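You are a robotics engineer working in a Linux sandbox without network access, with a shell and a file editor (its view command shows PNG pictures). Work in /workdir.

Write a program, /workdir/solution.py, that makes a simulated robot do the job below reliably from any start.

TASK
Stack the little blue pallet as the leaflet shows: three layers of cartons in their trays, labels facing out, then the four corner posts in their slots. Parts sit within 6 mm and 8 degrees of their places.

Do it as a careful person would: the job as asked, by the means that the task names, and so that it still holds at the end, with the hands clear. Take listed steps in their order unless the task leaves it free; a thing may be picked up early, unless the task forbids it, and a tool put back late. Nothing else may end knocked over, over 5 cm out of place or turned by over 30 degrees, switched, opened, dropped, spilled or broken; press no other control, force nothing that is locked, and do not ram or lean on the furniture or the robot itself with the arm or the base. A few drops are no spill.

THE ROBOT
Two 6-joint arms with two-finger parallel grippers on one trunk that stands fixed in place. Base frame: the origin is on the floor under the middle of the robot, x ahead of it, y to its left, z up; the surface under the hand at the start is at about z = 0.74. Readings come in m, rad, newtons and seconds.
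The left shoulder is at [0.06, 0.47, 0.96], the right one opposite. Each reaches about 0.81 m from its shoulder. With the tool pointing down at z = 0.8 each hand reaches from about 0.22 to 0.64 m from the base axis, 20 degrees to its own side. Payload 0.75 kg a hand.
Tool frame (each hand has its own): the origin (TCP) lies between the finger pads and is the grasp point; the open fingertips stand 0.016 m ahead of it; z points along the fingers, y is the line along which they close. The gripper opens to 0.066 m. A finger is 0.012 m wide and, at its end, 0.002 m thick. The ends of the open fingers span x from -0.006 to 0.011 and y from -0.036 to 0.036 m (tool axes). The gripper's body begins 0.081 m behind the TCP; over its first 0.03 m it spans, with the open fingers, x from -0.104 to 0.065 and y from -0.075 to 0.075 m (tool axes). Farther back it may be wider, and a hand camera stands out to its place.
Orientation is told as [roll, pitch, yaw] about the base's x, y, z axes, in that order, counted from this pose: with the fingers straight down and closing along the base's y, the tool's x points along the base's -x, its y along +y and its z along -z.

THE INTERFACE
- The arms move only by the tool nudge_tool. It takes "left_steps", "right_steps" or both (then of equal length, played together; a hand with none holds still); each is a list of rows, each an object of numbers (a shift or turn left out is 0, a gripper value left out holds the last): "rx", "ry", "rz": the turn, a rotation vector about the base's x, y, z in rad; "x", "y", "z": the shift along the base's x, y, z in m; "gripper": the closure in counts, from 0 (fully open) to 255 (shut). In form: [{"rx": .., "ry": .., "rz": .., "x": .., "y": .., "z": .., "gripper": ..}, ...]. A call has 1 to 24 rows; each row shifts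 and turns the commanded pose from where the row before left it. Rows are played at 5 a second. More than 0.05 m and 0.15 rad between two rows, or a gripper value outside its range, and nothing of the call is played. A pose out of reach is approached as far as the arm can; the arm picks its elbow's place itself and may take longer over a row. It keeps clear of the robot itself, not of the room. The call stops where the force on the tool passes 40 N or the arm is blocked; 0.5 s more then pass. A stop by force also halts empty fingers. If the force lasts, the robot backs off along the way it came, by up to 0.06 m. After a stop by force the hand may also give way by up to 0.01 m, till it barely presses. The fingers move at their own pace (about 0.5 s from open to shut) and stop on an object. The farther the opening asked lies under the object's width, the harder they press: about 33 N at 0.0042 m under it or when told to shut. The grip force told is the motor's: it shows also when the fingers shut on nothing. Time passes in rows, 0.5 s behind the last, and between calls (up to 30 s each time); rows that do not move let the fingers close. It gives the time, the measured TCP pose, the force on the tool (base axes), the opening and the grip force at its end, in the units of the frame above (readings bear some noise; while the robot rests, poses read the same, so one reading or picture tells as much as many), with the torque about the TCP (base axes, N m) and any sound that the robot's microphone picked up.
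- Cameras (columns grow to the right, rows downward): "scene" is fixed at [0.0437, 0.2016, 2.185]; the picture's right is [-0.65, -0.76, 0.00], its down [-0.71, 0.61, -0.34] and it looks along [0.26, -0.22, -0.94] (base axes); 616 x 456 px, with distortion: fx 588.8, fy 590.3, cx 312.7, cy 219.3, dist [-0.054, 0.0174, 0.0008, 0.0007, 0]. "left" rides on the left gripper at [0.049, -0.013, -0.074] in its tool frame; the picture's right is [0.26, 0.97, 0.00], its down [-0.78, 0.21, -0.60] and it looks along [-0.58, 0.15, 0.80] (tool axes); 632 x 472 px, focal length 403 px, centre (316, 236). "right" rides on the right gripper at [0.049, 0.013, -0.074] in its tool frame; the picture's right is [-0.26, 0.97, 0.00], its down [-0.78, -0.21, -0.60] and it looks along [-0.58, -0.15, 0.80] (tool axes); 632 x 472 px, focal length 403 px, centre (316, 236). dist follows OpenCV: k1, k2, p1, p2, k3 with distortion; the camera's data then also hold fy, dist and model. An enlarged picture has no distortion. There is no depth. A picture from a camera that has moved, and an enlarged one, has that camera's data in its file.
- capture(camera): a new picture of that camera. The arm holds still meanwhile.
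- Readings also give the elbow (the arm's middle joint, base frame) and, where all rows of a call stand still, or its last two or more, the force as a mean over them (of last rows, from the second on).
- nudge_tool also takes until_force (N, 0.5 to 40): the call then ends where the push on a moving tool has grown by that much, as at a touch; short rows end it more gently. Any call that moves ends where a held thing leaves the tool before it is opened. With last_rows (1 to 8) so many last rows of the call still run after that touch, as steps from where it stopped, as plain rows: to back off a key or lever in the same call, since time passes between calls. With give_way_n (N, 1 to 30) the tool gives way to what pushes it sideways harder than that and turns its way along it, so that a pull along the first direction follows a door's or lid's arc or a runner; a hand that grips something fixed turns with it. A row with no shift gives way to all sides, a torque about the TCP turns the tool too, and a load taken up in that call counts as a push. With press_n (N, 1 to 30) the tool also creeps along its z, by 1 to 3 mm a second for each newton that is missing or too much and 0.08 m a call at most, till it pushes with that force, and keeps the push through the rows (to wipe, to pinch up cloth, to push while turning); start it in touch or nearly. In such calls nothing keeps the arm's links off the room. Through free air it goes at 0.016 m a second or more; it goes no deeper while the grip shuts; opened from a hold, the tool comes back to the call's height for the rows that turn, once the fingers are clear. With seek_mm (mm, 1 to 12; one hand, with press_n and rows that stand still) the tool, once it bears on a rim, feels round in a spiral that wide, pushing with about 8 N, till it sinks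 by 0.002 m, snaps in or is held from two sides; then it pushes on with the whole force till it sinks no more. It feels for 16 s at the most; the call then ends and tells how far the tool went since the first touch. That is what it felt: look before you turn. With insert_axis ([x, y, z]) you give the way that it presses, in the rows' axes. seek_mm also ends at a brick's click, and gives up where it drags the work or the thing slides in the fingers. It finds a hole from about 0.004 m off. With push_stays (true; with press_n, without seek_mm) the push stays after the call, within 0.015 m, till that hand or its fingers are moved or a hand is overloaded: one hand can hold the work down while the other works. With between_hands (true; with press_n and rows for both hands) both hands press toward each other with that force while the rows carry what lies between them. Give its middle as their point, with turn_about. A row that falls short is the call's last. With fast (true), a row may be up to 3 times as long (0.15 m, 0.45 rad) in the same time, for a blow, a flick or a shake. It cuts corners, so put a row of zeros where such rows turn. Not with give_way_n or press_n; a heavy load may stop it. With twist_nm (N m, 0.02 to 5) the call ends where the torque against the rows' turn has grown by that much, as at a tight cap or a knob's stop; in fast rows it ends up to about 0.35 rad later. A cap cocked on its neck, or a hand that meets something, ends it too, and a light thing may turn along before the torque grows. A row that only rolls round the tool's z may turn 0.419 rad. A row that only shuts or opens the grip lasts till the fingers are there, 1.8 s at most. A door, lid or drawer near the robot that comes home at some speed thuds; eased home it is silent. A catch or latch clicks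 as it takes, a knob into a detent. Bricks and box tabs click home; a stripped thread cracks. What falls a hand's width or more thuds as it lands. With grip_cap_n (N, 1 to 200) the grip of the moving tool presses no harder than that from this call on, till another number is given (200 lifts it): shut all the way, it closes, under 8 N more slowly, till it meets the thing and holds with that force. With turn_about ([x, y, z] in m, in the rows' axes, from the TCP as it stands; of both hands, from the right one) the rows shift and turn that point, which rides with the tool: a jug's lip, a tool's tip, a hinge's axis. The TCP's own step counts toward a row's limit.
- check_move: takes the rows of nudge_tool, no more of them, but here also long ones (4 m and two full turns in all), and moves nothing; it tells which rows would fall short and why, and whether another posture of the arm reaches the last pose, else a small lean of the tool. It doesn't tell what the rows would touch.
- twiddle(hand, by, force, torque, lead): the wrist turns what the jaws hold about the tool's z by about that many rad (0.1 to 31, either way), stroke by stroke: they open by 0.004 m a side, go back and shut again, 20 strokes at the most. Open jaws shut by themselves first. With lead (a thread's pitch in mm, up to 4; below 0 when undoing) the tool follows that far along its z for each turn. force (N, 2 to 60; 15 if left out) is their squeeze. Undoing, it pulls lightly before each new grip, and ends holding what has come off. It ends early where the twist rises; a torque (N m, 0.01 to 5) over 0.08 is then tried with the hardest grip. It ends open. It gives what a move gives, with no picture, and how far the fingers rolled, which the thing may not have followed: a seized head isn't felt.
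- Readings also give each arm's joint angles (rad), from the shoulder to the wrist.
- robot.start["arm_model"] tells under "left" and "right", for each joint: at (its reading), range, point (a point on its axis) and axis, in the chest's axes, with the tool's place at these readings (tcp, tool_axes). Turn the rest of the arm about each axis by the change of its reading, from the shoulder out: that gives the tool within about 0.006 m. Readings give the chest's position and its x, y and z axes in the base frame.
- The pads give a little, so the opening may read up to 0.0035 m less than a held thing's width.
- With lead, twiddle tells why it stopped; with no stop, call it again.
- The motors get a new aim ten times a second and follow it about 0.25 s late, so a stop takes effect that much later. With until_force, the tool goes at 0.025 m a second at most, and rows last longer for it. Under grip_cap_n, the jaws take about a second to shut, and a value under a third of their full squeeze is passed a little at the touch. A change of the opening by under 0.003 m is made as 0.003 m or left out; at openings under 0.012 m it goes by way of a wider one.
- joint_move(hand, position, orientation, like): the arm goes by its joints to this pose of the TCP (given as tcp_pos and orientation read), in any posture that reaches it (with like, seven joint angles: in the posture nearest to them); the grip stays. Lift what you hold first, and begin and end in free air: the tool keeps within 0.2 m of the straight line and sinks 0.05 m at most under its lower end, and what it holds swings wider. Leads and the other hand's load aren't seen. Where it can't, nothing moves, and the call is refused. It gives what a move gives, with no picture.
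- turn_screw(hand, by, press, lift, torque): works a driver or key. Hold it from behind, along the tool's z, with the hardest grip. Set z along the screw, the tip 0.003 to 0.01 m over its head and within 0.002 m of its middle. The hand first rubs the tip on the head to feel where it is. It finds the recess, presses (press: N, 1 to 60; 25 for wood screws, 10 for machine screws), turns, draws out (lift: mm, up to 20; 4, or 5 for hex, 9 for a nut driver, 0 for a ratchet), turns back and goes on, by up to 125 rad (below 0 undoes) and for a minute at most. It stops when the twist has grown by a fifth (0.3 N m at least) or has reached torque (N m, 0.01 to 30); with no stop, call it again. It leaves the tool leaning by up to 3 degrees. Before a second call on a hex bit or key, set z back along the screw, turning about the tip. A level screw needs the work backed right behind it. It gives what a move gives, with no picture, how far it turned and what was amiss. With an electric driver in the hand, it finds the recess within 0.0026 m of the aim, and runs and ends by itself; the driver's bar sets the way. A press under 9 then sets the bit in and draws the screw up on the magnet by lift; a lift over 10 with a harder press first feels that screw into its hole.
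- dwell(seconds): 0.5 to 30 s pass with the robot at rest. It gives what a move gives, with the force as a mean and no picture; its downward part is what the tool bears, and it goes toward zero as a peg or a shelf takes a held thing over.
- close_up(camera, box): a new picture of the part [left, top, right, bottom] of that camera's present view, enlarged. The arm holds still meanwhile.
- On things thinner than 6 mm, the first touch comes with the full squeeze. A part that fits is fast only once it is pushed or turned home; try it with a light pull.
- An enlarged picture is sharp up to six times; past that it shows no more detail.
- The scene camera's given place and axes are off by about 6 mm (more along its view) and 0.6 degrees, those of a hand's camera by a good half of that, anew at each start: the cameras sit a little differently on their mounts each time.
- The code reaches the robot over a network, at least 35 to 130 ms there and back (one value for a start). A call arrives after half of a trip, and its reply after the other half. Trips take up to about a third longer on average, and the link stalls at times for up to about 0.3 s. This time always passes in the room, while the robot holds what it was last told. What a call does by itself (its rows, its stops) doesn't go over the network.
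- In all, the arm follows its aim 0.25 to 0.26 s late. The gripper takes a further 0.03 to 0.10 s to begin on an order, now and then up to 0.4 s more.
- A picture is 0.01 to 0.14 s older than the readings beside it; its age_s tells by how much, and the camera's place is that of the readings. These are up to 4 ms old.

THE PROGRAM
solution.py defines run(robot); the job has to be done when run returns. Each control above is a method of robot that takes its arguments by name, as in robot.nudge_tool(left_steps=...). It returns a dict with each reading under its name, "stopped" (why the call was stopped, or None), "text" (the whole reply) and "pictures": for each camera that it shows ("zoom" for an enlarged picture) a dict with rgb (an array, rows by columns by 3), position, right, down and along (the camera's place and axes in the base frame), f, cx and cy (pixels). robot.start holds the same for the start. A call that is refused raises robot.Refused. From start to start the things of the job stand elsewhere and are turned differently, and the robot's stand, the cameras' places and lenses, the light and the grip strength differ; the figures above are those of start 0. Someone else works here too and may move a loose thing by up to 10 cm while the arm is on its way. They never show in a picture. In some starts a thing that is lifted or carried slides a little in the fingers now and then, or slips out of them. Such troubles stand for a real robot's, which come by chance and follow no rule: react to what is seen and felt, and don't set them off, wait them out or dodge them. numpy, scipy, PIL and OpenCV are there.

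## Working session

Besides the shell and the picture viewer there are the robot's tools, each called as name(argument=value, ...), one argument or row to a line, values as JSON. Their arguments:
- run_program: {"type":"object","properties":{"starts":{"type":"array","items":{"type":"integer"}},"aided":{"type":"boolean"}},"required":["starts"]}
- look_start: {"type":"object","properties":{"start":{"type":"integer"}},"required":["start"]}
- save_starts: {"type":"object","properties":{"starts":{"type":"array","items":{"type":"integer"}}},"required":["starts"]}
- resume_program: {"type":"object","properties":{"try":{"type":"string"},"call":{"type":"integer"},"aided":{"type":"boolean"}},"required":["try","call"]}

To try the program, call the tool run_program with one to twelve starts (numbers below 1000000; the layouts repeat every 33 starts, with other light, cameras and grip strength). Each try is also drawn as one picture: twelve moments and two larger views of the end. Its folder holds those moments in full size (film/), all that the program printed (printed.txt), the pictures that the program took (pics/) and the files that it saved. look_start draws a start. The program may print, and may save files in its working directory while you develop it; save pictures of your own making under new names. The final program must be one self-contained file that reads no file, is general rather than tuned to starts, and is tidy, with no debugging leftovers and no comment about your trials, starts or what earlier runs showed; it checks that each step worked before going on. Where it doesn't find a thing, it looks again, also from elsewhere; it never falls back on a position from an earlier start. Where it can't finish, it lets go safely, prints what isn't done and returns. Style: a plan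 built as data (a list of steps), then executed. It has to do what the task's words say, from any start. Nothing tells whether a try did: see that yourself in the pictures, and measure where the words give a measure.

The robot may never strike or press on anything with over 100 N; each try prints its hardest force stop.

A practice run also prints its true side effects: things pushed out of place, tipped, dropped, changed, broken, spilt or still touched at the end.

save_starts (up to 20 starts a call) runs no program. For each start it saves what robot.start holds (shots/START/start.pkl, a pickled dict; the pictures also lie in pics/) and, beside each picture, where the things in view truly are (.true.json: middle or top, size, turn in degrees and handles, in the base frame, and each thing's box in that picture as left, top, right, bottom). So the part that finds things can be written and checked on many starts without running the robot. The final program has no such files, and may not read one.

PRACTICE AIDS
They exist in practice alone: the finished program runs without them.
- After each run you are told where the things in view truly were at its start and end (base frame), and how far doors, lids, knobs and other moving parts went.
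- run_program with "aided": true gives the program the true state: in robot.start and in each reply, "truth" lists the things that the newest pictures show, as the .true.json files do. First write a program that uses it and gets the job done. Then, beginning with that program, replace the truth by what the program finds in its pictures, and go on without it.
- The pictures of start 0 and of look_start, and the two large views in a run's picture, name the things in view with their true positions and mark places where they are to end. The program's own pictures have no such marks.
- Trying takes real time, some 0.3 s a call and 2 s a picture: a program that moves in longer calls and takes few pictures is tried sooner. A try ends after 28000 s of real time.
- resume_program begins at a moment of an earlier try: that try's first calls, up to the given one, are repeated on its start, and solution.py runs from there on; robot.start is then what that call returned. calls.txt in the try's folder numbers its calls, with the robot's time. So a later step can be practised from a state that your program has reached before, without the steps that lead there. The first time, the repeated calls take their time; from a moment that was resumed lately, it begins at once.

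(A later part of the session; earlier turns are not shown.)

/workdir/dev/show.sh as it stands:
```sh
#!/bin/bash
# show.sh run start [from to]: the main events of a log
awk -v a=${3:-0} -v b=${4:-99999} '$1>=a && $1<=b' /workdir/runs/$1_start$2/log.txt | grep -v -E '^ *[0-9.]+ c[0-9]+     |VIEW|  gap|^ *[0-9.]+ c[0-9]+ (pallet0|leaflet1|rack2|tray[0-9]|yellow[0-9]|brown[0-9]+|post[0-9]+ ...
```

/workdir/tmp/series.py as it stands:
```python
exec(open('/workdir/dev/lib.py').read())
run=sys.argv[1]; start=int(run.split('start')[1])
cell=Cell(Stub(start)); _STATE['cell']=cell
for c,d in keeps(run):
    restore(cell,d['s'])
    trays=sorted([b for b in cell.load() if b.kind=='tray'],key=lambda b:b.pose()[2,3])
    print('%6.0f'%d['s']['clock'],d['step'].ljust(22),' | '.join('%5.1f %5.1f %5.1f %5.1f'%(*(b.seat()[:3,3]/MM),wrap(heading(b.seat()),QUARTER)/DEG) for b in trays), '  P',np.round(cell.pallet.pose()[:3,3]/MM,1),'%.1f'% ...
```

```bash
cd /workdir && for s in 103 282 318 68; do echo == $s; python tmp/series.py 019_start$s | sed -n '3,26p'; done
```

```text
== 103
   235 tray 1                    P [369.8 -79.2 739.9] 107.6
   275 carton 1 of layer 1      0.7  -0.3  29.7  -0.1   P [370.  -79.2 739.8] 107.6
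   315 carton 2 of layer 1      0.4  -0.4  29.7  -0.1   P [370.  -79.4 739.8] 107.6
   364 carton 3 of layer 1      0.4  -0.2  29.7  -0.0   P [370.  -79.1 739.8] 107.5
   407 carton 4 of layer 1      0.4  -0.4  29.8  -0.1   P [370.1 -79.1 739.7] 107.6
   481 tray 2                   0.4  -0.5  29.8  -0.1   P [370.  -79.4 739.7] 107.5
   526 carton 1 of layer 2      0.3  -0.5  29.8   0.1 |  -1.3   0.7  73.1  -0.1   P [370.1 -79.3 739.7] 107.5
   557 carton 2 of layer 2      0.4  -0.5  29.8   0.0 |  -1.3   0.6  73.0  -0.2   P [370.1 -79.5 739.6] 107.6
   594 carton 3 of layer 2      0.4  -0.5  29.8   0.0 |  -1.1   0.8  72.9  -0.2   P [369.9 -79.5 739.6] 107.5
   634 carton 4 of layer 2      0.4  -0.5  29.7  -0.0 |  -1.4   0.5  73.0  -0.1   P [370.  -79.3 739.6] 107.5
   700 tray 3                   0.4  -0.6  29.7  -0.1 |  -1.3   0.5  72.9  -0.1   P [370.2 -79.6 739.7] 107.5
   754 carton 1 of layer 3      0.1  -0.4  29.7  -0.1 |  -2.7   0.5  72.9  -0.4 |  -0.6   0.8 115.9  -0.4   P [370.  -79.9 739.6] 107.5
   785 carton 2 of layer 3      0.0  -0.6  29.7   0.0 |  -2.0   0.2  72.8  -0.1 |  -0.9   0.5 115.7  -0.4   P [369.7 -79.2 739.6] 107.5
   820 carton 3 of layer 3      0.2  -0.6  29.8   0.1 |  -1.9   0.4  73.0   0.0 |  -1.0   0.8 115.9  -0.4   P [370.  -79.3 739.6] 107.4
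   859 carton 4 of layer 3      0.2  -0.6  29.8   0.1 |  -1.8   0.5  73.0  -0.0 |  -0.9   0.9 115.9  -0.5   P [370.3 -79.5 739.6] 107.4
   923 post 1                   0.2  -0.6  29.8   0.1 |  -1.9   0.4  73.0  -0.1 |  -0.5   0.5 115.9  -0.4   P [371.  -79.5 739.6] 107.3
   962 post 2                   0.2  -0.5  29.7  -0.0 |  -1.9   0.4  72.9  -0.2 |  -0.8   0.2 115.9  -0.5   P [370.5 -79.6 739.6] 107.4
  1003 post 3                   0.2  -0.5  29.7  -0.1 |  -1.9   0.4  72.9  -0.2 |  -0.7   0.6 115.8  -0.5   P [370.7 -79.5 739.6] 107.4
  1037 carton 1 of layer 2      0.1  -0.8  29.7  -0.1 |  -3.6  -1.0  72.8   0.1 |  -0.7   0.7 115.8  -0.8   P [370.7 -79.9 739.6] 107.5
  1357 tray 2                   0.4  -0.4  29.6  -0.1 |  -3.5  -1.9  72.8  -0.6   P [ 554.9 -216.5  739.8] 73.5
  1504 carton 1 of layer 2     -1.4  -0.3  29.4   0.1 |   0.6   0.6  72.5   0.6   P [ 555.5 -216.7  739.6] 74.0
  1540 carton 2 of layer 2     -1.4  -0.3  29.5   0.1 |   0.5   0.7  72.6   0.5   P [ 555.6 -216.7  739.7] 73.9
  1582 carton 3 of layer 2     -1.4  -0.3  29.5   0.1 |   0.5   0.7  72.6   0.4   P [ 552.3 -217.4  739.6] 73.6
  1625 carton 4 of layer 2     -1.4  -0.3  29.4   0.2 |   0.7  -0.4  72.6   0.3   P [ 555.7 -216.7  739.5] 73.8
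== 282
   298 tray 1                    P [371.1 -85.6 739.8] 105.9
   329 carton 1 of layer 1      0.6  -0.0  29.8   0.2   P [371.  -85.8 739.8] 105.9
   367 carton 2 of layer 1      0.7  -0.1  29.8   0.1   P [370.9 -85.6 739.8] 105.9
   406 carton 3 of layer 1      0.5  -0.2  29.8   0.1   P [371.  -85.7 739.7] 105.9
   449 carton 4 of layer 1      0.7  -0.1  29.8   0.2   P [371.  -85.6 739.7] 105.9
   484 tray 2                   0.7  -0.1  29.8   0.2   P [371.  -85.6 739.7] 105.9
   518 carton 1 of layer 2      0.7   0.2  29.8   0.2 |   0.5  -0.2  73.0  -0.2   P [370.9 -85.7 739.7] 105.9
   560 carton 2 of layer 2      0.7   0.1  29.8   0.3 |   0.5  -0.1  73.0  -0.3   P [371.  -85.6 739.7] 105.9
   599 carton 3 of layer 2      0.7   0.1  29.8   0.2 |   0.5  -0.0  72.9  -0.3   P [371.  -85.5 739.7] 105.9
   636 carton 4 of layer 2      0.7   0.0  29.8   0.2 |   0.5  -0.2  73.1  -0.3   P [370.9 -85.7 739.6] 106.0
   713 tray 3                   0.7  -0.0  29.8   0.2 |   0.3  -0.2  73.1  -0.2   P [371.  -85.7 739.6] 106.0
   746 carton 1 of layer 3      0.7   0.0  29.8   0.2 |   0.3  -0.3  73.1  -0.3 |   0.1  -0.7 116.0  -0.0   P [370.9 -85.8 739.6] 105.9
   824 carton 2 of layer 3      0.6  -0.3  29.9   0.1 |   0.7  -0.0  73.1  -0.3 |   0.4  -0.4 115.9  -0.1   P [371.1 -85.6 739.5] 105.9
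   904 carton 3 of layer 3      0.8   0.1  29.8   0.1 |   0.5  -0.0  73.2  -0.4 |   0.4  -0.4 116.1  -0.2   P [371.4 -85.6 739.5] 105.9
   950 carton 4 of layer 3      0.8   0.0  30.0   0.3 |   0.5  -0.1  73.2  -0.3 |   1.2  -0.7 116.0   0.5   P [371.2 -85.3 739.6] 105.9
  1054 post 1                   0.7  -0.2  30.0   0.1 |   0.3  -0.5  73.0  -0.5 |   1.0  -1.1 116.0   0.2   P [371.7 -85.5 739.5] 105.7
  1127 carton 2 of layer 3      0.8   2.9  29.5   0.8 |   2.4   0.8  72.2   0.9 |   1.6   0.3 115.2   1.6   P [371.3 -84.2 739.5] 106.0
  1162 tray 3                   0.8  -0.9  29.5   1.3 |   0.4  -3.6  72.4   0.2 |   1.2  -4.3 115.4   0.9   P [370.7 -85.8 739.6] 104.9
  1301 carton 1 of layer 3      0.8   0.9  29.2   0.3 |   0.7   0.2  72.3  -0.1 |   0.1   1.1 115.8  -0.0   P [372.1 -85.3 739.6] 105.8
  1338 carton 2 of layer 3     -1.3   0.4  29.0   1.5 |  -1.2  -0.3  72.3   1.0 |  -1.5   0.4 115.8   1.1   P [371.9 -85.3 739.6] 106.0
  1382 carton 4 of layer 1     -0.4   0.1  28.9   1.7 |   0.9  -0.3  72.2  -0.0 |   0.8   0.5 115.7   0.2   P [371.2 -86.1 739.6] 105.8
  1663 tray 2                   0.4  -0.4  29.0   0.1   P [371.6 -85.4 739.7] 105.9
  1701 carton 1 of layer 2      0.4  -0.1  29.1   0.2 |  -0.1  -0.0  72.8   0.2   P [371.6 -85.6 739.7] 105.9
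  1738 carton 2 of layer 2      0.7  -0.3  29.1   0.1 |  -0.0   0.1  72.8   0.2   P [371.6 -85.4 739.7] 105.9
== 318
   223 tray 1                    P [ 400.9 -123.6  739.8] 94.1
   298 carton 1 of layer 1     -0.6   0.4  29.9   0.2   P [ 400.7 -123.5  739.7] 94.1
   337 carton 2 of layer 1     -0.5   0.2  29.8   0.3   P [ 400.7 -123.3  739.6] 94.1
   374 carton 3 of layer 1     -0.5   0.3  29.9   0.3   P [ 400.8 -123.3  739.6] 94.1
   457 carton 4 of layer 1     -0.4   0.4  29.8   0.3   P [ 399.8 -124.1  739.5] 94.2
   572 tray 2                  -0.5   0.3  29.9   0.3   P [ 400.  -124.   739.5] 94.2
   674 carton 1 of layer 2     -0.5   0.4  29.9   0.2 |   0.2   0.8  73.0  -0.3   P [ 399.6 -123.8  739.5] 94.3
   709 carton 2 of layer 2     -0.4   0.5  29.9   0.3 |   0.3   0.7  72.9  -0.3   P [ 399.6 -123.9  739.5] 94.3
   755 carton 3 of layer 2     -0.5   0.5  29.9   0.3 |   0.2   0.8  73.0  -0.2   P [ 399.8 -124.3  739.4] 94.2
   785 carton 4 of layer 2     -0.5   0.5  29.9   0.3 |   0.3   1.1  73.0  -0.3   P [ 400.  -124.2  739.4] 94.2
   826 tray 3                  -0.7   0.8  30.0  -0.0 |   0.2   1.0  73.2  -0.3   P [ 399.9 -124.   739.4] 94.3
   872 carton 1 of layer 3     -0.7   0.3  29.9   0.2 |   0.1   0.8  73.0  -0.1 |   0.8  -0.7 115.9   0.1   P [ 399.5 -124.   739.4] 94.3
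   909 carton 2 of layer 3     -0.8   0.2  29.9   0.2 |   0.0   0.7  73.1  -0.1 |   0.5  -0.9 116.0   0.3   P [ 399.5 -123.9  739.4] 94.3
   985 carton 3 of layer 3     -1.3   0.4  29.8   0.1 |   1.3   1.7  73.0  -0.1 |   1.6  -0.2 115.9   0.2   P [ 399.6 -123.4  739.3] 94.1
  1075 carton 4 of layer 3     -0.9   0.6  30.1   0.1 |   0.2   0.6  73.2   0.1 |   0.5  -1.3 116.1   0.6   P [ 399.6 -124.3  739.2] 94.4
  1163 carton 4 of layer 1     -0.8   0.3  30.3   0.5 |  -0.1   1.4  73.3  -0.1 |  -0.2  -1.0 116.2   0.5   P [ 399.6 -123.8  739.1] 94.2
  1492 tray 2                  -0.9   0.5  30.1   0.4   P [ 399.4 -124.1  739.3] 94.2
  1540 carton 1 of layer 2     -0.9   0.5  30.0   0.3 |  -0.5  -0.9  73.0  -0.3   P [ 399.5 -124.   739.4] 94.1
  1581 carton 2 of layer 2     -0.8   0.2  30.0   0.3 |  -0.4  -1.1  73.1  -0.2   P [ 399.3 -124.2  739.4] 94.2
  1617 carton 3 of layer 2     -0.8   0.2  30.0   0.3 |  -0.5  -0.2  73.2  -0.5   P [ 399.5 -124.2  739.4] 94.1
  1654 carton 4 of layer 2     -0.8   0.2  30.0   0.3 |  -0.3  -0.8  73.3  -0.2   P [ 399.4 -124.3  739.4] 94.2
  1693 tray 3                  -0.8   0.3  30.1   0.2 |  -0.4  -0.2  73.3  -0.3   P [ 399.6 -124.2  739.4] 94.3
  1725 carton 1 of layer 3     -0.8   0.3  30.1   0.2 |  -1.3   0.2  73.3  -0.1 |   0.8  -0.7 116.0   0.3   P [ 399.8 -124.1  739.4] 94.2
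  1800 carton 2 of layer 3     -0.7   0.1  30.0   0.0 |  -0.2  -2.1  73.5  -0.5 |   1.2  -0.5 116.3   0.2   P [ 398.8 -123.8  739.5] 94.3
== 68
   152 tray 1                    P [ 367.9 -109.5  739.9] 112.3
   187 carton 1 of layer 1      0.1  -0.5  29.9  -0.3   P [ 367.8 -109.6  739.9] 112.2
   233 carton 2 of layer 1     -0.6  -0.6  29.6  -0.2   P [ 368.1 -109.1  739.9] 112.1
   271 carton 3 of layer 1     -0.7  -0.2  29.6   0.0   P [ 368.3 -109.3  739.8] 112.1
   303 carton 4 of layer 1     -0.5  -0.5  29.6  -0.1   P [ 368.2 -109.4  739.8] 112.2
   379 tray 2                  -0.4  -0.8  29.6  -0.2   P [ 368.2 -109.3  739.8] 112.2
   421 carton 1 of layer 2     -0.7  -0.8  29.5  -0.1 |   0.6  -0.6  72.6   0.0   P [ 368.  -109.2  739.9] 112.1
   459 carton 2 of layer 2     -0.6  -0.7  29.5  -0.1 |   0.6  -0.4  72.7   0.1   P [ 368.2 -109.5  739.8] 112.2
   491 carton 3 of layer 2     -0.6  -0.6  29.6  -0.1 |   0.4  -0.2  72.8   0.0   P [ 368.  -109.2  739.8] 112.2
   528 carton 4 of layer 2     -0.6  -0.6  29.6  -0.1 |   0.4  -0.3  72.8  -0.1   P [ 368.1 -109.7  739.8] 112.2
   589 tray 3                  -0.7  -0.6  29.6  -0.1 |   0.3  -0.2  72.8  -0.0   P [ 368.5 -109.6  739.8] 112.3
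   668 carton 1 of layer 3     -1.1  -0.4  29.5   0.0 |  -0.3  -0.0  72.7   0.4 |  -0.3   0.4 116.0   0.1   P [ 368.6 -109.6  739.8] 112.2
   711 carton 2 of layer 3     -0.7  -1.0  29.3   0.0 |  -0.2  -0.7  72.5   0.3 |  -0.0  -0.4 115.6   0.1   P [ 368.1 -109.6  739.8] 112.1
   818 carton 3 of layer 3     -0.4  -1.0  29.6  -0.1 |   0.0  -0.5  72.9   0.3 |   0.3  -0.2 115.9  -0.1   P [ 368.5 -110.1  739.7] 112.1
   898 carton 4 of layer 3     -0.5  -1.0  29.6  -0.1 |  -0.1  -0.4  72.9   0.3 |   0.4  -0.2 115.9   0.0   P [ 368.5 -109.9  739.7] 112.2
   976 post 1                  -0.5  -1.0  29.6  -0.2 |  -0.0  -0.4  72.8   0.2 |   0.2  -0.3 115.9   0.2   P [ 368.7 -109.6  739.7] 112.2
  1019 post 2                  -0.4  -0.9  29.5  -0.3 |  -0.0  -0.4  72.8   0.1 |   0.2  -0.5 115.9   0.0   P [ 368.5 -109.5  739.7] 112.1
  1099 post 3                  -1.0  -0.7  29.6  -0.2 |  -1.8  -0.4  73.0  -0.1 |  -0.0   0.2 116.1  -0.2   P [ 369.1 -109.   739.7] 112.2
  1176 carton 2 of layer 2     -1.0  -1.3  29.6   0.4 |  -2.9  -2.4  72.9   0.3 |   0.1   0.2 116.1  -0.2   P [ 369.4 -109.1  739.7] 112.1
  1204 tray 2                   0.2  -1.6  29.6   0.1 |  -5.6  -2.4  72.9   0.2 |   0.2   0.2 116.0  -0.2   P [ 369.4 -109.3  739.7] 112.1
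  1362 carton 1 of layer 2      0.4  -2.4  29.6  -0.5 |   0.1  -0.6  72.7   0.2   P [ 369.4 -109.7  739.7] 112.1
```

```bash
cd /workdir && awk '$1>=1003 && $1<=1038' runs/019_start355/log.txt | cut -c1-130 | grep -v -E 'leaflet|rack2' | head -150
```

```text
1003.9 c581 VIEW 162 cam right
1003.9 c581     pallet0   ok sh 0.86 su 0.84 L 449 chi  1.5 [-0.45 -0.22 -0.06  0.05  0.    0.52]
1003.9 c581     brown16   ok sh 0.90 su 0.61 L 398 chi  0.6 [-0.25 -0.56 -0.4   0.14 -0.24  0.21]
1003.9 c581     brown17   ok sh 0.88 su 0.48 L 565 chi  0.5 [-0.11  0.27 -0.16 -0.17 -0.03  0.16]
1003.9 c581     brown12   NO sh 0.70 su 0.20 L 553 chi  0.9 [ 0.1   0.3   0.28  0.05 -0.1   0.11]
1003.9 c581     brown10   ok sh 0.92 su 0.76 L 506 chi  0.6 [-0.24 -0.05  0.02  0.07 -0.02 -0.03]
1003.9 c581     tray4     ok sh 0.90 su 0.85 L 734 chi  1.1 [-0.26  0.14 -0.05  0.14 -0.01  0.06]
1003.9 c581     yellow6   NO sh 0.34 su 0.29 L  51 chi  0.4 [-0.39 -0.04  0.01 -0.01  0.04  0.05]
1003.9 c581     yellow8   ok sh 1.00 su 1.00 L  83 chi  5.8 [-0.16 -1.74 -0.06 -0.12  0.03 -0.16]
1003.9 c581     yellow9   ok sh 0.69 su 0.40 L  58 chi  2.0 [-0.61  0.77  0.03  0.06  0.02  0.22]
1003.9 c581     tray5     ok sh 0.65 su 0.42 L 759 chi  1.2 [ 0.38 -0.14 -0.01  0.03 -0.17 -0.07]
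1003.9 c581     brown14   NO sh 0.00 su 0.05 L  83 chi  0.1 [-0.01  0.27 -0.01  0.01  0.   -0.01]
1003.9 c581     brown11   NO sh 0.67 su 0.12 L  57 chi  0.2 [-0.02 -0.17  0.03 -0.    0.    0.18]
1003.9 c581     brown13   NO sh 0.73 su 0.13 L  68 chi  0.3 [ 0.36  0.11  0.04  0.01 -0.01 -0.04]
1003.9 c581     tray3     ok sh 0.94 su 0.87 L 651 chi  7.8 [ 1.16 -0.21 -0.    0.   -0.17  0.49]
1003.9 c581     brown12   NO sh 0.70 su 0.20 L 553 chi  1.1 [ 0.22  0.23  0.2  -0.02 -0.09  0.04]
1003.9 c581     yellow6   NO sh 0.45 su 0.34 L  51 chi  0.7 [-0.4  -0.03 -0.02 -0.02  0.02  0.03]
1003.9 c581     brown14   ok sh 1.00 su 1.00 L  88 chi  5.2 [-0.27  1.51 -0.05  0.06 -0.02  0.23]
1003.9 c581     brown11   ok sh 0.84 su 0.45 L  75 chi  1.7 [ 0.03 -0.43  0.02 -0.03 -0.01  0.24]
1003.9 c581     brown13   ok sh 1.00 su 1.00 L  53 chi  0.3 [ 0.35  0.03  0.03  0.   -0.02 -0.07]
1003.9 c581   stack tray4[ 0.  -0.2 -0.2] brown17[ 42.6 -22.2   0.2] brown16[24.3 43.9 -0. ] brown12[-42.4  22.5  -0.4] brown10[-2
1003.9 c581 STEP post 2
1003.9 c582 VIEW 163 cam scene
1003.9 c582     pallet0   ok sh 0.91 su 0.78 L 174 chi  0.0 [ 0.02  0.01  0.01  0.   -0.   -0.  ]
1003.9 c582     post20    ok sh 0.92 su 0.88 L 347 chi  0.0 [ 0.01  0.02 -0.01 -0.02  0.02 -0.  ]
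1003.9 c582     brown12   ok sh 0.96 su 0.95 L 389 chi  0.1 [ 0.09 -0.01 -0.03 -0.    0.02  0.03]
1003.9 c582     brown16   ok sh 0.91 su 0.80 L 477 chi  0.5 [-0.09  0.18  0.13 -0.04 -0.04  0.01]
1003.9 c582     post21    ok sh 0.91 su 0.77 L 422 chi  0.0 [ 0.02  0.01  0.   -0.   -0.01 -0.02]
1003.9 c582     brown10   ok sh 1.00 su 1.00 L 295 chi  0.1 [ 0.06  0.03 -0.03 -0.01 -0.01  0.01]
1003.9 c582     post18    ok sh 1.00 su 1.00 L 354 chi  0.0 [ 0.01 -0.02  0.    0.01  0.01 -0.01]
1003.9 c582     tray4     ok sh 0.66 su 0.54 L 466 chi  0.0 [ 0.05 -0.01  0.02  0.    0.01 -0.01]
1003.9 c582     brown17   ok sh 0.96 su 0.93 L 456 chi  0.2 [ 0.05  0.07  0.07 -0.    0.02  0.01]
1003.9 c582     post19    ok sh 0.95 su 0.90 L 592 chi  0.3 [ 0.25  0.08  0.09 -0.02 -0.02  0.06]
1003.9 c582     tray5     ok sh 0.71 su 0.69 L 370 chi  0.0 [ 0.    0.05 -0.01 -0.02 -0.   -0.01]
1003.9 c582     tray3     ok sh 0.90 su 0.74 L 334 chi  0.2 [-0.    0.11 -0.03 -0.05  0.   -0.  ]
1003.9 c582 PICK right post18 [ 0.52 -0.35] tilt 12 
1008.2 c584 VIEW 164 cam right
1008.2 c584     post18    NO sh 0.62 su 0.08 L 354 chi  0.2 [-0.11  0.08  0.04 -0.   -0.05  0.08]
1008.2 c584     post18    ok sh 0.83 su 0.37 L 344 chi  1.5 [ 0.23  1.83  0.21  0.33 -0.29  1.99]
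1008.2 c584     post21    ok sh 0.96 su 0.87 L 180 chi  0.2 [ 0.3  -0.78 -0.06 -0.08  0.04 -0.49]
1013.0 c587   gap 1.7
1019.9 c590 VIEW 165 cam right
1019.9 c590     post18    ok sh 0.96 su 0.27 L 243 chi  2.2 [-0.86 -0.3   0.12  0.42  0.32 -0.02]
1019.9 c590     pallet0   ok sh 0.57 su 0.23 L 234 chi  0.2 [ 0.22  0.01 -0.01  0.04 -0.02 -0.02]
1019.9 c590     brown12   ok sh 0.64 su 0.36 L 113 chi  0.5 [-0.06  0.02  0.09  0.17  0.03 -0.05]
1019.9 c590     brown10   ok sh 0.81 su 0.47 L 111 chi  1.1 [-0.24  0.05  0.16 -0.02 -0.06  0.03]
1019.9 c590     tray4     ok sh 0.87 su 0.80 L 198 chi  0.9 [-0.26 -0.02 -0.02 -0.01 -0.04 -0.04]
1019.9 c590     tray5     NO sh 0.49 su 0.40 L 297 chi  0.2 [ 0.09  0.01  0.01 -0.    0.    0.07]
1019.9 c590     brown11   ok sh 1.00 su 1.00 L  41 chi  0.3 [ 0.08 -0.14  0.03 -0.02 -0.02 -0.09]
1019.9 c590     tray3     ok sh 0.72 su 0.63 L 260 chi  2.8 [ 0.41  0.09 -0.01  0.05 -0.04  0.18]
1019.9 c590     tray5     NO sh 0.49 su 0.40 L 297 chi  0.1 [ 0.04  0.    0.01 -0.01  0.01  0.06]
1023.0 c593 VIEW 166 cam right
1023.0 c593     post18    ok sh 0.86 su 0.20 L 253 chi  0.4 [ 0.22  0.2  -0.08  0.2  -0.   -0.11]
1023.0 c593     pallet0   ok sh 0.63 su 0.58 L 361 chi  0.6 [ 0.02  0.3   0.   -0.02  0.02 -0.03]
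1023.0 c593     brown12   ok sh 0.84 su 0.52 L 130 chi  0.1 [-0.03  0.01  0.02  0.06  0.01 -0.07]
1023.0 c593     brown10   ok sh 0.88 su 0.82 L 121 chi  0.4 [-0.1   0.01  0.06 -0.01 -0.05 -0.06]
1023.0 c593     tray4     NO sh 0.35 su 0.28 L 215 chi  0.1 [-0.09  0.   -0.01 -0.   -0.01  0.02]
1023.0 c593     tray4     NO sh 0.35 su 0.28 L 215 chi  0.1 [-0.09  0.   -0.01 -0.   -0.01  0.02]
1023.0 c593     tray3     ok sh 0.86 su 0.76 L 253 chi  0.1 [ 0.19  0.06  0.01  0.01 -0.08  0.1 ]
1023.0 c593     tray5     ok sh 0.67 su 0.71 L 258 chi  0.2 [-0.82  0.48 -0.01  0.01 -0.03  0.51]
1025.2 c594     sink -5.2 [ 0.01 -0.77]
1026.7 c595     sink -12.6 [1.23 0.28]
1028.6 c596     sink 2.7 [-0.85 -1.92]
1031.5 c599 VIEW 167 cam right
1031.5 c599     post18    ok sh 0.74 su 0.63 L 211 chi  0.4 [-0.   -0.29  0.97  0.25 -0.07  0.03]
1031.5 c599     pallet0   ok sh 0.89 su 0.71 L 366 chi  0.9 [ 0.09 -0.43 -0.19  0.1  -0.06 -0.04]
1031.5 c599     tray5     ok sh 0.89 su 0.64 L 113 chi  9.4 [-0.83  1.95  0.18 -0.35  0.27 -0.09]
1031.5 c599   released post18 [-0.41 -0.69  0.98  0.16  0.01  0.06]
1034.0 c601 VIEW 168 cam right
1034.0 c601     pallet0   ok sh 0.87 su 0.84 L 298 chi  2.8 [-0.12 -0.42 -0.19  0.07 -0.05 -0.28]
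1034.0 c601     brown10   ok sh 0.92 su 0.72 L 500 chi  0.8 [-0.5   2.26 -0.37 -0.15 -0.   -0.83]
1034.0 c601     brown12   NO sh 0.73 su 0.20 L 603 chi  0.4 [-0.26  0.42 -0.09 -0.01 -0.02  0.42]
1034.0 c601     brown17   ok sh 0.95 su 0.82 L 482 chi  0.3 [ 0.19  0.13 -0.22  0.04  0.02  0.05]
1034.0 c601     brown16   NO sh 0.81 su 0.19 L 474 chi  0.9 [ 0.48 -0.23  0.32 -0.23 -0.03  0.09]
1034.0 c601     tray4     ok sh 0.66 su 0.46 L 415 chi  3.5 [-0.2   0.88  0.18  0.01 -0.05  0.19]
1034.0 c601     yellow6   NO sh 0.15 su 0.12 L  54 chi  0.1 [ 0.01 -0.17 -0.02 -0.   -0.01 -0.01]
1034.0 c601     yellow7   NO sh 0.00 su 0.03 L  42 chi  0.3 [ 0.28  0.07  0.02  0.02  0.05 -0.07]
1034.0 c601     tray5     ok sh 0.59 su 0.25 L 360 chi  0.7 [ 0.32  0.    0.05 -0.05 -0.    0.01]
1034.0 c601     tray3     ok sh 0.94 su 0.87 L 137 chi  0.4 [-0.07 -0.05 -0.    0.01 -0.06 -0.13]
1034.0 c601     post18    ok sh 0.72 su 0.62 L 316 chi  1.1 [ 0.19  0.45  0.4  -0.03  0.06  0.2 ]
1034.0 c601     brown12   ok sh 0.73 su 0.20 L 603 chi  1.2 [-0.59  0.24 -0.01  0.02 -0.07  0.26]
1034.0 c601     brown16   ok sh 0.86 su 0.50 L 474 chi  1.6 [ 0.13  0.34  0.25 -0.28 -0.08 -0.12]
1034.0 c601     yellow6   NO sh 0.08 su 0.09 L  54 chi  0.1 [-0.   -0.09 -0.01 -0.01 -0.    0.  ]
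1034.0 c601     yellow7   NO sh 0.00 su 0.03 L  42 chi  0.0 [-0.  0.  0.  0. -0. -0.]
1037.1 c603 VIEW 169 cam right
1037.1 c603     pallet0   ok sh 0.89 su 0.63 L 451 chi  0.7 [-0.37  0.01 -0.2   0.04  0.03  0.03]
1037.1 c603     brown16   ok sh 0.95 su 0.78 L 338 chi  0.6 [-0.18  0.1  -0.19  0.07  0.01  0.15]
1037.1 c603     brown12   ok sh 0.84 su 0.60 L 598 chi  0.3 [ 0.08  0.09 -0.    0.11  0.04  0.04]
1037.1 c603     brown17   ok sh 0.90 su 0.51 L 469 chi  0.5 [ 0.03  0.2   0.02  0.01 -0.09  0.01]
1037.1 c603     brown10   ok sh 0.81 su 0.50 L 566 chi  0.4 [ 0.05  0.05  0.08  0.05 -0.02  0.17]
1037.1 c603     tray4     ok sh 0.87 su 0.76 L 440 chi  2.4 [-0.03 -0.44  0.13 -0.04 -0.1   0.06]
1037.1 c603     tray5     NO sh 0.55 su 0.31 L 369 chi  0.5 [ 0.19 -0.01  0.06 -0.01  0.01 -0.02]
1037.1 c603     brown14   NO sh 0.00 su 0.05 L  43 chi  0.0 [ 0.  0.  0.  0. -0.  0.]
1037.1 c603     tray3     ok sh 0.94 su 0.81 L 357 chi  1.2 [ 0.11 -0.54 -0.02  0.05 -0.07  0.1 ]
1037.1 c603     post18    ok sh 0.56 su 0.24 L 237 chi  2.3 [ 0.21  0.46  0.79 -0.    0.14  0.22]
1037.1 c603     tray5     NO sh 0.52 su 0.26 L 369 chi  0.4 [ 0.18 -0.01  0.05 -0.01  0.01 -0.02]
1037.1 c603     brown14   NO sh 0.00 su 0.05 L  43 chi  0.0 [ 0.  0.  0.  0. -0. -0.]
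1037.1 c603   stack tray4[-0.5  0.7  0.1] brown12[-43.2  23.1  -0.1] brown10[-22.7 -43.8   0.1] brown16[23.7 44.6  0.2] brown17[ 4
1037.1 c603 STEP tray 2
1037.1 c604 VIEW 170 cam scene
1037.1 c604     pallet0   ok sh 1.00 su 1.00 L 157 chi  0.1 [-0.02  0.11 -0.01 -0.03  0.01  0.02]
1037.1 c604     post20    ok sh 0.92 su 0.88 L 347 chi  0.0 [-0.03  0.05  0.01 -0.   -0.01  0.01]
1037.1 c604     brown12   ok sh 0.94 su 0.94 L 283 chi  0.0 [ 0.04 -0.04  0.01  0.01 -0.    0.02]
1037.1 c604     brown16   ok sh 0.95 su 0.80 L 477 chi  0.1 [-0.08  0.    0.03  0.   -0.03 -0.  ]
1037.1 c604     post21    ok sh 0.83 su 0.68 L 422 chi  0.2 [-0.11  0.09  0.05 -0.04 -0.05  0.03]
1037.1 c604     brown10   ok sh 1.00 su 1.00 L 177 chi  0.1 [ 0.06 -0.01 -0.04  0.   -0.    0.01]
1037.1 c604     tray4     NO sh 0.50 su 0.45 L 282 chi  0.0 [-0.    0.03 -0.   -0.01  0.    0.  ]
1037.1 c604     brown17   ok sh 0.96 su 0.93 L 456 chi  0.0 [ 0.04  0.03  0.02 -0.    0.02  0.02]
1037.1 c604     tray5     NO sh 0.47 su 0.54 L 299 chi  0.0 [ 0.01 -0.02  0.   -0.   -0.01 -0.03]
1037.1 c604     post19    ok sh 0.86 su 0.75 L 626 chi  0.7 [ 0.18  0.25 -0.04 -0.07 -0.01  0.1 ]
1037.1 c604     tray3     ok sh 0.93 su 0.87 L 264 chi  0.3 [-0.02  0.18 -0.01 -0.06  0.02  0.02]
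1037.1 c604 PICK right brown12 [ 0.35 -0.15] tilt 0 
```

```bash
cd /workdir && for s in 33 68 103 138 176 213 248 282 318 355 393 427; do echo "== $s"; grep -E 'SETBACK|STOPPED|LOSE|SOUND' runs/019_start$s/log.txt | cut -c1-110 | head -14; done
```

```text
== 33
 103.9 c49 LOSE brown16
 557.7 c301 LOSE yellow7
 557.7 c301 SETBACK the yellow did not follow the hand
 584.2 c312 LOSE yellow7
 584.2 c312 SETBACK the yellow did not follow the hand
 610.9 c323 LOSE yellow7
 610.9 c323 SETBACK the yellow did not follow the hand
 637.5 c334 LOSE yellow7
 637.5 c334 SETBACK the yellow did not follow the hand
 664.1 c345 LOSE yellow7
 664.1 c345 SETBACK the yellow did not follow the hand
 690.4 c356 LOSE yellow7
 690.4 c356 SETBACK the yellow did not follow the hand
 716.9 c367 LOSE yellow7
== 68
 758.5 c435 STOPPED stopped in row 9 (right hand): the held thing left the tool; the commanded pose is now the
 758.5 c435 SETBACK the right arm was stopped: stopped in row 9 (right hand): the held thing left the tool; th
 758.5 c435 LOSE brown16
1034.5 c593 SETBACK the post cannot be lined up with its slot
1356.7 c775 STOPPED stopped in row 6 (right hand): the held thing left the tool; the commanded pose is now the
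1356.7 c775 SETBACK the right arm was stopped: stopped in row 6 (right hand): the held thing left the tool; th
1356.7 c775 LOSE yellow8
1529.4 c868 STOPPED stopped in row 4 (right hand): the force on the tool passed its limit at 49 N (the reading
1529.4 c868 SETBACK the right arm was stopped: stopped in row 4 (right hand): the force on the tool passed its
1541.9 c875 STOPPED stopped in row 4 (right hand): the force on the tool passed its limit at 40 N (the reading
1541.9 c875 SETBACK the right arm was stopped: stopped in row 4 (right hand): the force on the tool passed its
1544.4 c877 SETBACK no hand can take the part
1544.4 c877 SETBACK no hand can take the part
1544.4 c877 SETBACK no hand can take the part
== 103
 214.0 c99 LOSE pallet0
 214.0 c99 SETBACK the pallet did not follow the hand
 234.7 c109 LOSE brown15
1184.7 c667 LOSE pallet0
1184.7 c667 LOSE brown16
1201.0 c674 LOSE rack2
1492.7 c831 SETBACK the fingers did not close on the tray
1685.3 c943 LOSE post19
1685.3 c943 SETBACK the post is not where it should be
1863.0 c1046 SETBACK the fingers do not get round the tray
1878.7 c1057 SETBACK the fingers do not get round the tray
2086.6 c1190 LOSE post21
2086.6 c1190 SETBACK the post is not where it should be
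2209.8 c1262 SETBACK no hand can take the part
== 138
 621.5 c349 SETBACK no hand can take the part
 633.0 c354 SETBACK no hand can take the part
 640.8 c357 SETBACK no hand can take the part
 648.3 c360 SETBACK no hand can take the part
 656.0 c363 SETBACK no hand can take the part
 664.0 c366 SETBACK no hand can take the part
 671.4 c369 SETBACK no hand can take the part
 678.4 c372 SETBACK no hand can take the part
== 176
== 213
 130.0 c67 LOSE brown15
 130.0 c67 SETBACK the brown is not where it should be
 217.2 c110 LOSE pallet0
 217.2 c110 SETBACK the pallet did not follow the hand
 242.9 c120 LOSE pallet0
 242.9 c120 SETBACK the pallet did not follow the hand
 268.6 c130 LOSE pallet0
 268.6 c130 SETBACK the pallet did not follow the hand
 294.4 c140 LOSE pallet0
 294.4 c140 SETBACK the pallet did not follow the hand
 320.2 c150 LOSE pallet0
 320.2 c150 SETBACK the pallet did not follow the hand
 346.3 c160 LOSE pallet0
 346.3 c160 SETBACK the pallet did not follow the hand
== 248
 254.7 c117 SETBACK a pose is out of the right arm's reach
 264.7 c124 SETBACK a pose is out of the right arm's reach
 275.2 c131 SETBACK a pose is out of the right arm's reach
 285.3 c138 SETBACK a pose is out of the right arm's reach
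 295.4 c145 SETBACK a pose is out of the right arm's reach
 305.6 c152 SETBACK a pose is out of the right arm's reach
 330.9 c165 LOSE pallet0
 330.9 c165 SETBACK the pallet did not follow the hand
 357.6 c176 LOSE pallet0
 357.6 c176 SETBACK the pallet did not follow the hand
== 282
 278.4 c132 LOSE pallet0
 278.4 c132 SETBACK the pallet did not follow the hand
 766.4 c413 SETBACK the stack does not show where it should be
1565.5 c882 SETBACK the right arm finds no clear way
1991.8 c1127 LOSE rack2
2219.4 c1253 STOPPED stopped in row 5 (right hand): the force on the tool passed its limit at 44 N (the readin
2219.4 c1253 SETBACK the right arm was stopped: stopped in row 5 (right hand): the force on the tool passed it
2232.8 c1261 STOPPED stopped in row 5 (right hand): the force on the tool passed its limit at 48 N (the readin
2232.8 c1261 SETBACK the right arm was stopped: stopped in row 5 (right hand): the force on the tool passed it
2240.6 c1266 STOPPED stopped in row 5 (right hand): the force on the tool passed its limit at 43 N (the readin
2240.6 c1266 SETBACK the right arm was stopped: stopped in row 5 (right hand): the force on the tool passed it
2260.3 c1278 LOSE tray5
2260.3 c1278 SETBACK the tray is not where it should be
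2271.8 c1283 LOSE brown15
== 318
 400.2 c219 SETBACK a pose is out of the left arm's reach
 473.3 c257 STOPPED stopped in row 5 (left hand): the force on the tool passed its limit at 46 N (the readings
 473.3 c257 SETBACK the left arm was stopped: stopped in row 5 (left hand): the force on the tool passed its l
 591.0 c318 SETBACK the stack does not show where it should be
2195.4 c1219 SETBACK the stack does not show where it should be
2239.3 c1240 SETBACK the stack does not show where it should be
2284.9 c1262 SETBACK the stack does not show where it should be
2331.0 c1284 SETBACK the stack does not show where it should be
2376.6 c1305 SETBACK the stack does not show where it should be
2421.2 c1326 SETBACK the stack does not show where it should be
2466.2 c1347 SETBACK the stack does not show where it should be
2514.2 c1370 SETBACK the stack does not show where it should be
2538.2 c1385 LOSE tray4
== 355
 211.4 c102 LOSE tray3
1316.9 c751 LOSE pallet0
1316.9 c751 SETBACK the tray has slid too far in the fingers
1319.3 c752 SETBACK no hand can take the part
1322.2 c753 SETBACK no hand can take the part
1322.2 c753 SETBACK no hand can take the part
1322.2 c753 SETBACK no hand can take the part
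1322.2 c753 SETBACK no hand can take the part
1322.2 c753 SETBACK no hand can take the part
1322.2 c753 SETBACK no hand can take the part
1360.2 c773 STOPPED stopped in row 4 (right hand): the held thing left the tool; the commanded pose is now the
1360.2 c773 SETBACK the right arm was stopped: stopped in row 4 (right hand): the held thing left the tool; th
== 393
 482.0 c252 SETBACK the stack does not show where it should be
 769.2 c409 SETBACK the stack does not show where it should be
== 427
 478.4 c249 SETBACK the stack does not show where it should be
 862.4 c473 SETBACK a pose is out of the left arm's reach
1095.1 c621 SETBACK the post has to be taken in another way
```

```bash
cd /workdir && W=170 dev/show.sh 019 213 180 420 | head -70; W=170 dev/show.sh 019 248 230 420 | head -60
```

```text
 194.1 c100   released brown17 [-1.71 -1.89  0.1   0.02  0.01 -0.22]
 194.1 c101 DRAG right pallet0 [587.14  32.39] [-208.47 -157.23] tilt 45
 217.2 c110 LOSE pallet0
 217.2 c110 SETBACK the pallet did not follow the hand
 217.2 c111 ADOPT pallet0 True [0.58 0.03]
 217.2 c111 DRAG right pallet0 [588.06  32.98] [-209.45 -157.8 ] tilt 45
 242.9 c120 LOSE pallet0
 242.9 c120 SETBACK the pallet did not follow the hand
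 242.9 c121 ADOPT pallet0 True [0.58 0.03]
 242.9 c121 DRAG right pallet0 [586.96  32.65] [-208.34 -157.48] tilt 45
 268.6 c130 LOSE pallet0
 268.6 c130 SETBACK the pallet did not follow the hand
 268.6 c131 ADOPT pallet0 True [0.58 0.03]
 268.6 c131 DRAG right pallet0 [586.73  32.6 ] [-208.11 -157.43] tilt 45
 294.4 c140 LOSE pallet0
 294.4 c140 SETBACK the pallet did not follow the hand
 294.4 c141 ADOPT pallet0 True [0.58 0.04]
 294.4 c141 DRAG right pallet0 [586.53  33.03] [-207.9  -157.87] tilt 45
 320.2 c150 LOSE pallet0
 320.2 c150 SETBACK the pallet did not follow the hand
 320.2 c151 ADOPT pallet0 True [0.58 0.03]
 320.2 c151 DRAG right pallet0 [585.76  32.66] [-207.12 -157.5 ] tilt 45
 346.3 c160 LOSE pallet0
 346.3 c160 SETBACK the pallet did not follow the hand
 346.3 c161 LOSE brown10
 346.3 c161 ADOPT pallet0 True [ 0.45 -0.06]
 346.3 c161 ADOPT brown10 True [0.34 0.06]
 346.3 c161 PICK right yellow8 [ 0.35 -0.24] tilt 12 
 371.4 c170 SETDOWN [ 0.58 -0.33]
 382.4 c178   released yellow8 [-0.35 -0.34  0.03 -0.01  0.01  0.1 ]
 382.4 c179 DRAG right pallet0 [445.82 -59.73] [-65.84 -81.49] tilt 0
 398.5 c187 DRAGGED [ 386.71 -134.13]
 398.5 c187 STEP tray 1
 398.5 c188 LOSE brown10
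 398.5 c188 ADOPT brown10 True [0.33 0.06]
 398.5 c188 PICK right tray3 [ 0.58 -0.48] tilt 0 
 242.6 c111   released brown14 [ 0.44  0.51  0.08 -0.01  0.    0.  ]
 242.6 c112 DRAG right pallet0 [545.15  66.62] [-196.29 -161.73] tilt 40
 254.7 c117 SETBACK a pose is out of the right arm's reach
 257.5 c120 DRAG right pallet0 [545.19  66.54] [-196.33 -161.65] tilt 40
 264.7 c124 SETBACK a pose is out of the right arm's reach
 268.0 c127 DRAG right pallet0 [547.68  67.78] [-198.84 -162.88] tilt 40
 275.2 c131 SETBACK a pose is out of the right arm's reach
 278.0 c134 DRAG right pallet0 [548.68  67.52] [-199.82 -162.56] tilt 40
 285.3 c138 SETBACK a pose is out of the right arm's reach
 287.9 c141 DRAG right pallet0 [552.53  68.73] [-203.7  -163.73] tilt 40
 295.4 c145 SETBACK a pose is out of the right arm's reach
 298.2 c148 DRAG right pallet0 [554.58  70.02] [-205.76 -165.02] tilt 40
 305.6 c152 SETBACK a pose is out of the right arm's reach
 308.2 c155 DRAG right pallet0 [557.17  70.95] [-193.18 -166.17] tilt 45
 330.9 c165 LOSE pallet0
 330.9 c165 SETBACK the pallet did not follow the hand
 330.9 c166 ADOPT pallet0 True [0.55 0.07]
 330.9 c166 DRAG right pallet0 [553.73  66.05] [-189.83 -161.23] tilt 45
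 357.6 c176 LOSE pallet0
 357.6 c176 SETBACK the pallet did not follow the hand
 362.7 c177 SUMMARY - - - - - - - - - - - - - - - - - - -
```

```bash
cd /workdir && W=400 dev/show.sh 019 68 700 830; sed -n '420,440p' runs/019_start68/calls.txt | cut -c1-260
```

```text
 708.4 c410   released brown12 [ 0.79 -1.54  0.05  0.08  0.53  0.34]
 711.3 c412   stack tray5[-0.  -0.4  0.1] brown12[23.8 41.4  0.6]
 711.3 c412 STEP carton 2 of layer 3
 711.3 c413 PICK left brown16 [ 0.62 -0.02] tilt 50 
 724.3 c418 SETDOWN [0.3  0.05]
 735.8 c425   released brown16 [-0.73 -0.37 -0.08 -0.01  0.05 -0.2 ]
 735.8 c426 PICK right brown16 [0.3  0.05] tilt 0 
 758.5 c435 STOPPED stopped in row 9 (right hand): the held thing left the tool; the commanded pose is now the measured one clock: 758.5
 758.5 c435 SETBACK the right arm was stopped: stopped in row 9 (right hand): the held thing left the tool; the commanded pose is now the measured one
 758.5 c435 LOSE brown16
 763.1 c439   stack tray5[ 0.1 -0.2  0.1] brown12[24.  41.5  0.6]
 763.1 c440 ADOPT brown16 True [0.3 0. ]
 776.2 c444 PICK right brown16 [0.3 0. ] tilt 12 
 814.4 c464   released brown16 [ 1.05 -0.91  0.08 -0.11 -0.25 -0.3 ]
 817.5 c466   stack tray5[ 0.3 -0.2 -0.1] brown12[24.1 41.7  0.3] brown16[ 42.6 -24.   -0.3]
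 817.5 c466 STEP carton 3 of layer 3
 817.5 c467 PICK left brown17 [0.39 0.28] tilt 0 
420 728.9 s capture
421 731.3 s nudge_tool
422 732.9 s nudge_tool
423 733.8 s nudge_tool
424 735.8 s nudge_tool
425 735.8 s capture
426 736.2 s close_up
427 742.4 s nudge_tool
428 745.6 s nudge_tool
429 748.8 s nudge_tool
430 748.9 s capture
431 751.0 s nudge_tool
432 752.1 s nudge_tool
433 753.6 s nudge_tool
434 755.6 s nudge_tool
435 758.5 s nudge_tool
436 759.7 s nudge_tool
437 760.6 s joint_move
438 763.1 s nudge_tool
439 763.2 s capture
440 764.3 s close_up
```

```bash
cd /workdir && cat dev/exp_drag.py; W=170 dev/show.sh 019 33 500 590; grep -n "c10[01] " runs/019_start213/log.txt | grep VIEW;  grep -E " c29[0-9] VIEW" runs/019_start33/log.txt
```

```text
def body(robot):
    cell=stock(robot); P=Planner(cell); H=Handler(cell,P)
    cartons=[b for b in cell.present() if b.kind in CARTONS]
    def room(b): return P.footprint_gaps(b.shape,[b.pose()],[o for o in cell.present([b]) if o.parent is None]).min()
    tested=0
    for b in sorted(cartons,key=lambda b:-room(b))[:6]:
        arm=cell.nearer_arm(b)
        if tested>=2: break
        tested+=1
        for n,lead in enumerate((-0.014,-0.006,0.0,0.007)):
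            try:
                start=b.pose(); out=start[:3,3]-SHOULDERS[arm.hand][:3,3]
                ahead=start[:3,1]*np.sign(start[:3,1]@-out)*(1 if n%2==0 else -1)
                top=start[:3,3]+[0,0,.04]; st=None
                for tilt in (45,35,20,0):
                    tools=shift(*np.outer(.03*ahead,np.linspace(0,1,5)))@fingers_at(top+lead*ahead+[0,0,.005*np.sin(tilt*DEG)],np.arctan2(out[1],out[0]),tilt*DEG)
                    j,ok=arm.solve(np.concatenate([tools,raised(tools,.04)]))
                    if ok.all() and cell.obstacles([b]).clearance(*arm.balls(j,0.)).min()>.006: st=tools; break
                if st is None: print('no stroke'); break
                cell.travel(arm,arm.reach(raised(st[0],.04)),.04); cell.look(arm,b); c0=truth_of(b)
                arm.glide(raised(st[0],0.012),opening=0.)
                arm.glide([raised(st[0],0.004),raised(st[0],-0.009)],free=False); z0=(arm.pose()-st[0])[2,3]
                arm.glide(raised(st,-0.009),0.012,free=False); moved=(arm.pose()-st[0])[:3,3]
                arm.photograph(); c1=truth_of(b)
                b.attach(None,flattened(shift(*moved)@b.pose()),doubt(10,.3,.15,8)); arm.rise(.04); ok=cell.inspect(arm,b,.28); c2=truth_of(b)
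                print(name(b),'d %.2f tilt'%norm(out[:2]),tilt,'lead',lead,'z0 %.1f z1 %.1f hand %.1f'%(z0/MM,moved[2]/MM,moved@ahead/MM),'carton %.1f'%((np.array(c2[0])-c0[0])@ahead/MM),'yaw %.0f'%(c2[1]-c0[1]),'tip',c1[2],c2[2],ok)
                if not ok: cell.lose(b); break
            except Setback as e: print('setback',e); break
    # a force stop with a load, then anchoring
    arm=cell.arms['right']
    m=first_move(P.stop_over(b) for b in cartons if not b.lost and cell.nearer_arm(b) is arm)
    arm=m.arm; H.pick(arm,m.body,m.grasp); p=arm.pose()
    try: arm.glide(raised(p,-.115),free=False)
    except Setback as e: print('stop',str(e)[:60])
    r0=arm.pose(); arm.anchor(); print('anchor moved',mmdeg(inverse(r0)@arm.pose()),arm.adrift)
    for k in range(4):
        g=raised(p,.01*(k%2)); arm.glide(g); print(mmdeg(inverse(g)@arm.pose()))
    H.set_down(arm,m.target)
def run(robot): devrun(robot,body,700)
 500.8 c270   stack tray3[-0.1  0.7 -0.1] yellow9[-22.2  43.5  -0.1] yellow6[-42.6 -22.5   0.1]
 500.8 c270 STEP carton 3 of layer 2
 500.8 c271 PICK right yellow8 [ 0.38 -0.46] tilt 0 
 533.6 c290   released yellow8 [ 0.01 -0.07  0.15 -0.2  -0.   -0.21]
 536.5 c292   stack tray3[-0.3  0.5 -0.1] yellow9[-22.3  43.2  -0.2] yellow6[-43.2 -22.8  -0.2] yellow8[ 22.8 -42.6  -0.4]
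 536.5 c292 STEP carton 4 of layer 2
 536.5 c293 DRAG right yellow7 [ 760.19 -387.76] [-139.07   50.62] tilt 50
 557.7 c301 LOSE yellow7
 557.7 c301 SETBACK the yellow did not follow the hand
 561.5 c303   stack tray3[-0.3  0.4 -0.1] yellow9[-22.3  43.1  -0.2] yellow8[ 22.9 -42.7  -0.4] yellow6[-43.1 -22.9  -0.3]
 561.5 c304 ADOPT yellow7 True [ 0.76 -0.39]
 561.5 c304 DRAG right yellow7 [ 759.97 -387.79] [-139.07   50.62] tilt 50
 584.2 c312 LOSE yellow7
 584.2 c312 SETBACK the yellow did not follow the hand
 588.1 c314   stack tray3[-0.3  0.4 -0.2] yellow9[-22.2  43.1  -0.2] yellow8[ 22.9 -42.7  -0.4] yellow6[-43.1 -22.9  -0.4]
 588.1 c315 ADOPT yellow7 True [ 0.76 -0.39]
 588.1 c315 DRAG right yellow7 [ 759.96 -387.76] [-139.07   50.62] tilt 50
335: 194.1 c100 VIEW 34 cam right
339: 194.1 c101 VIEW 35 cam scene
 533.6 c290 VIEW 86 cam right
 536.5 c292 VIEW 87 cam right
 536.5 c293 VIEW 88 cam scene
 542.9 c295 VIEW 89 cam right
```

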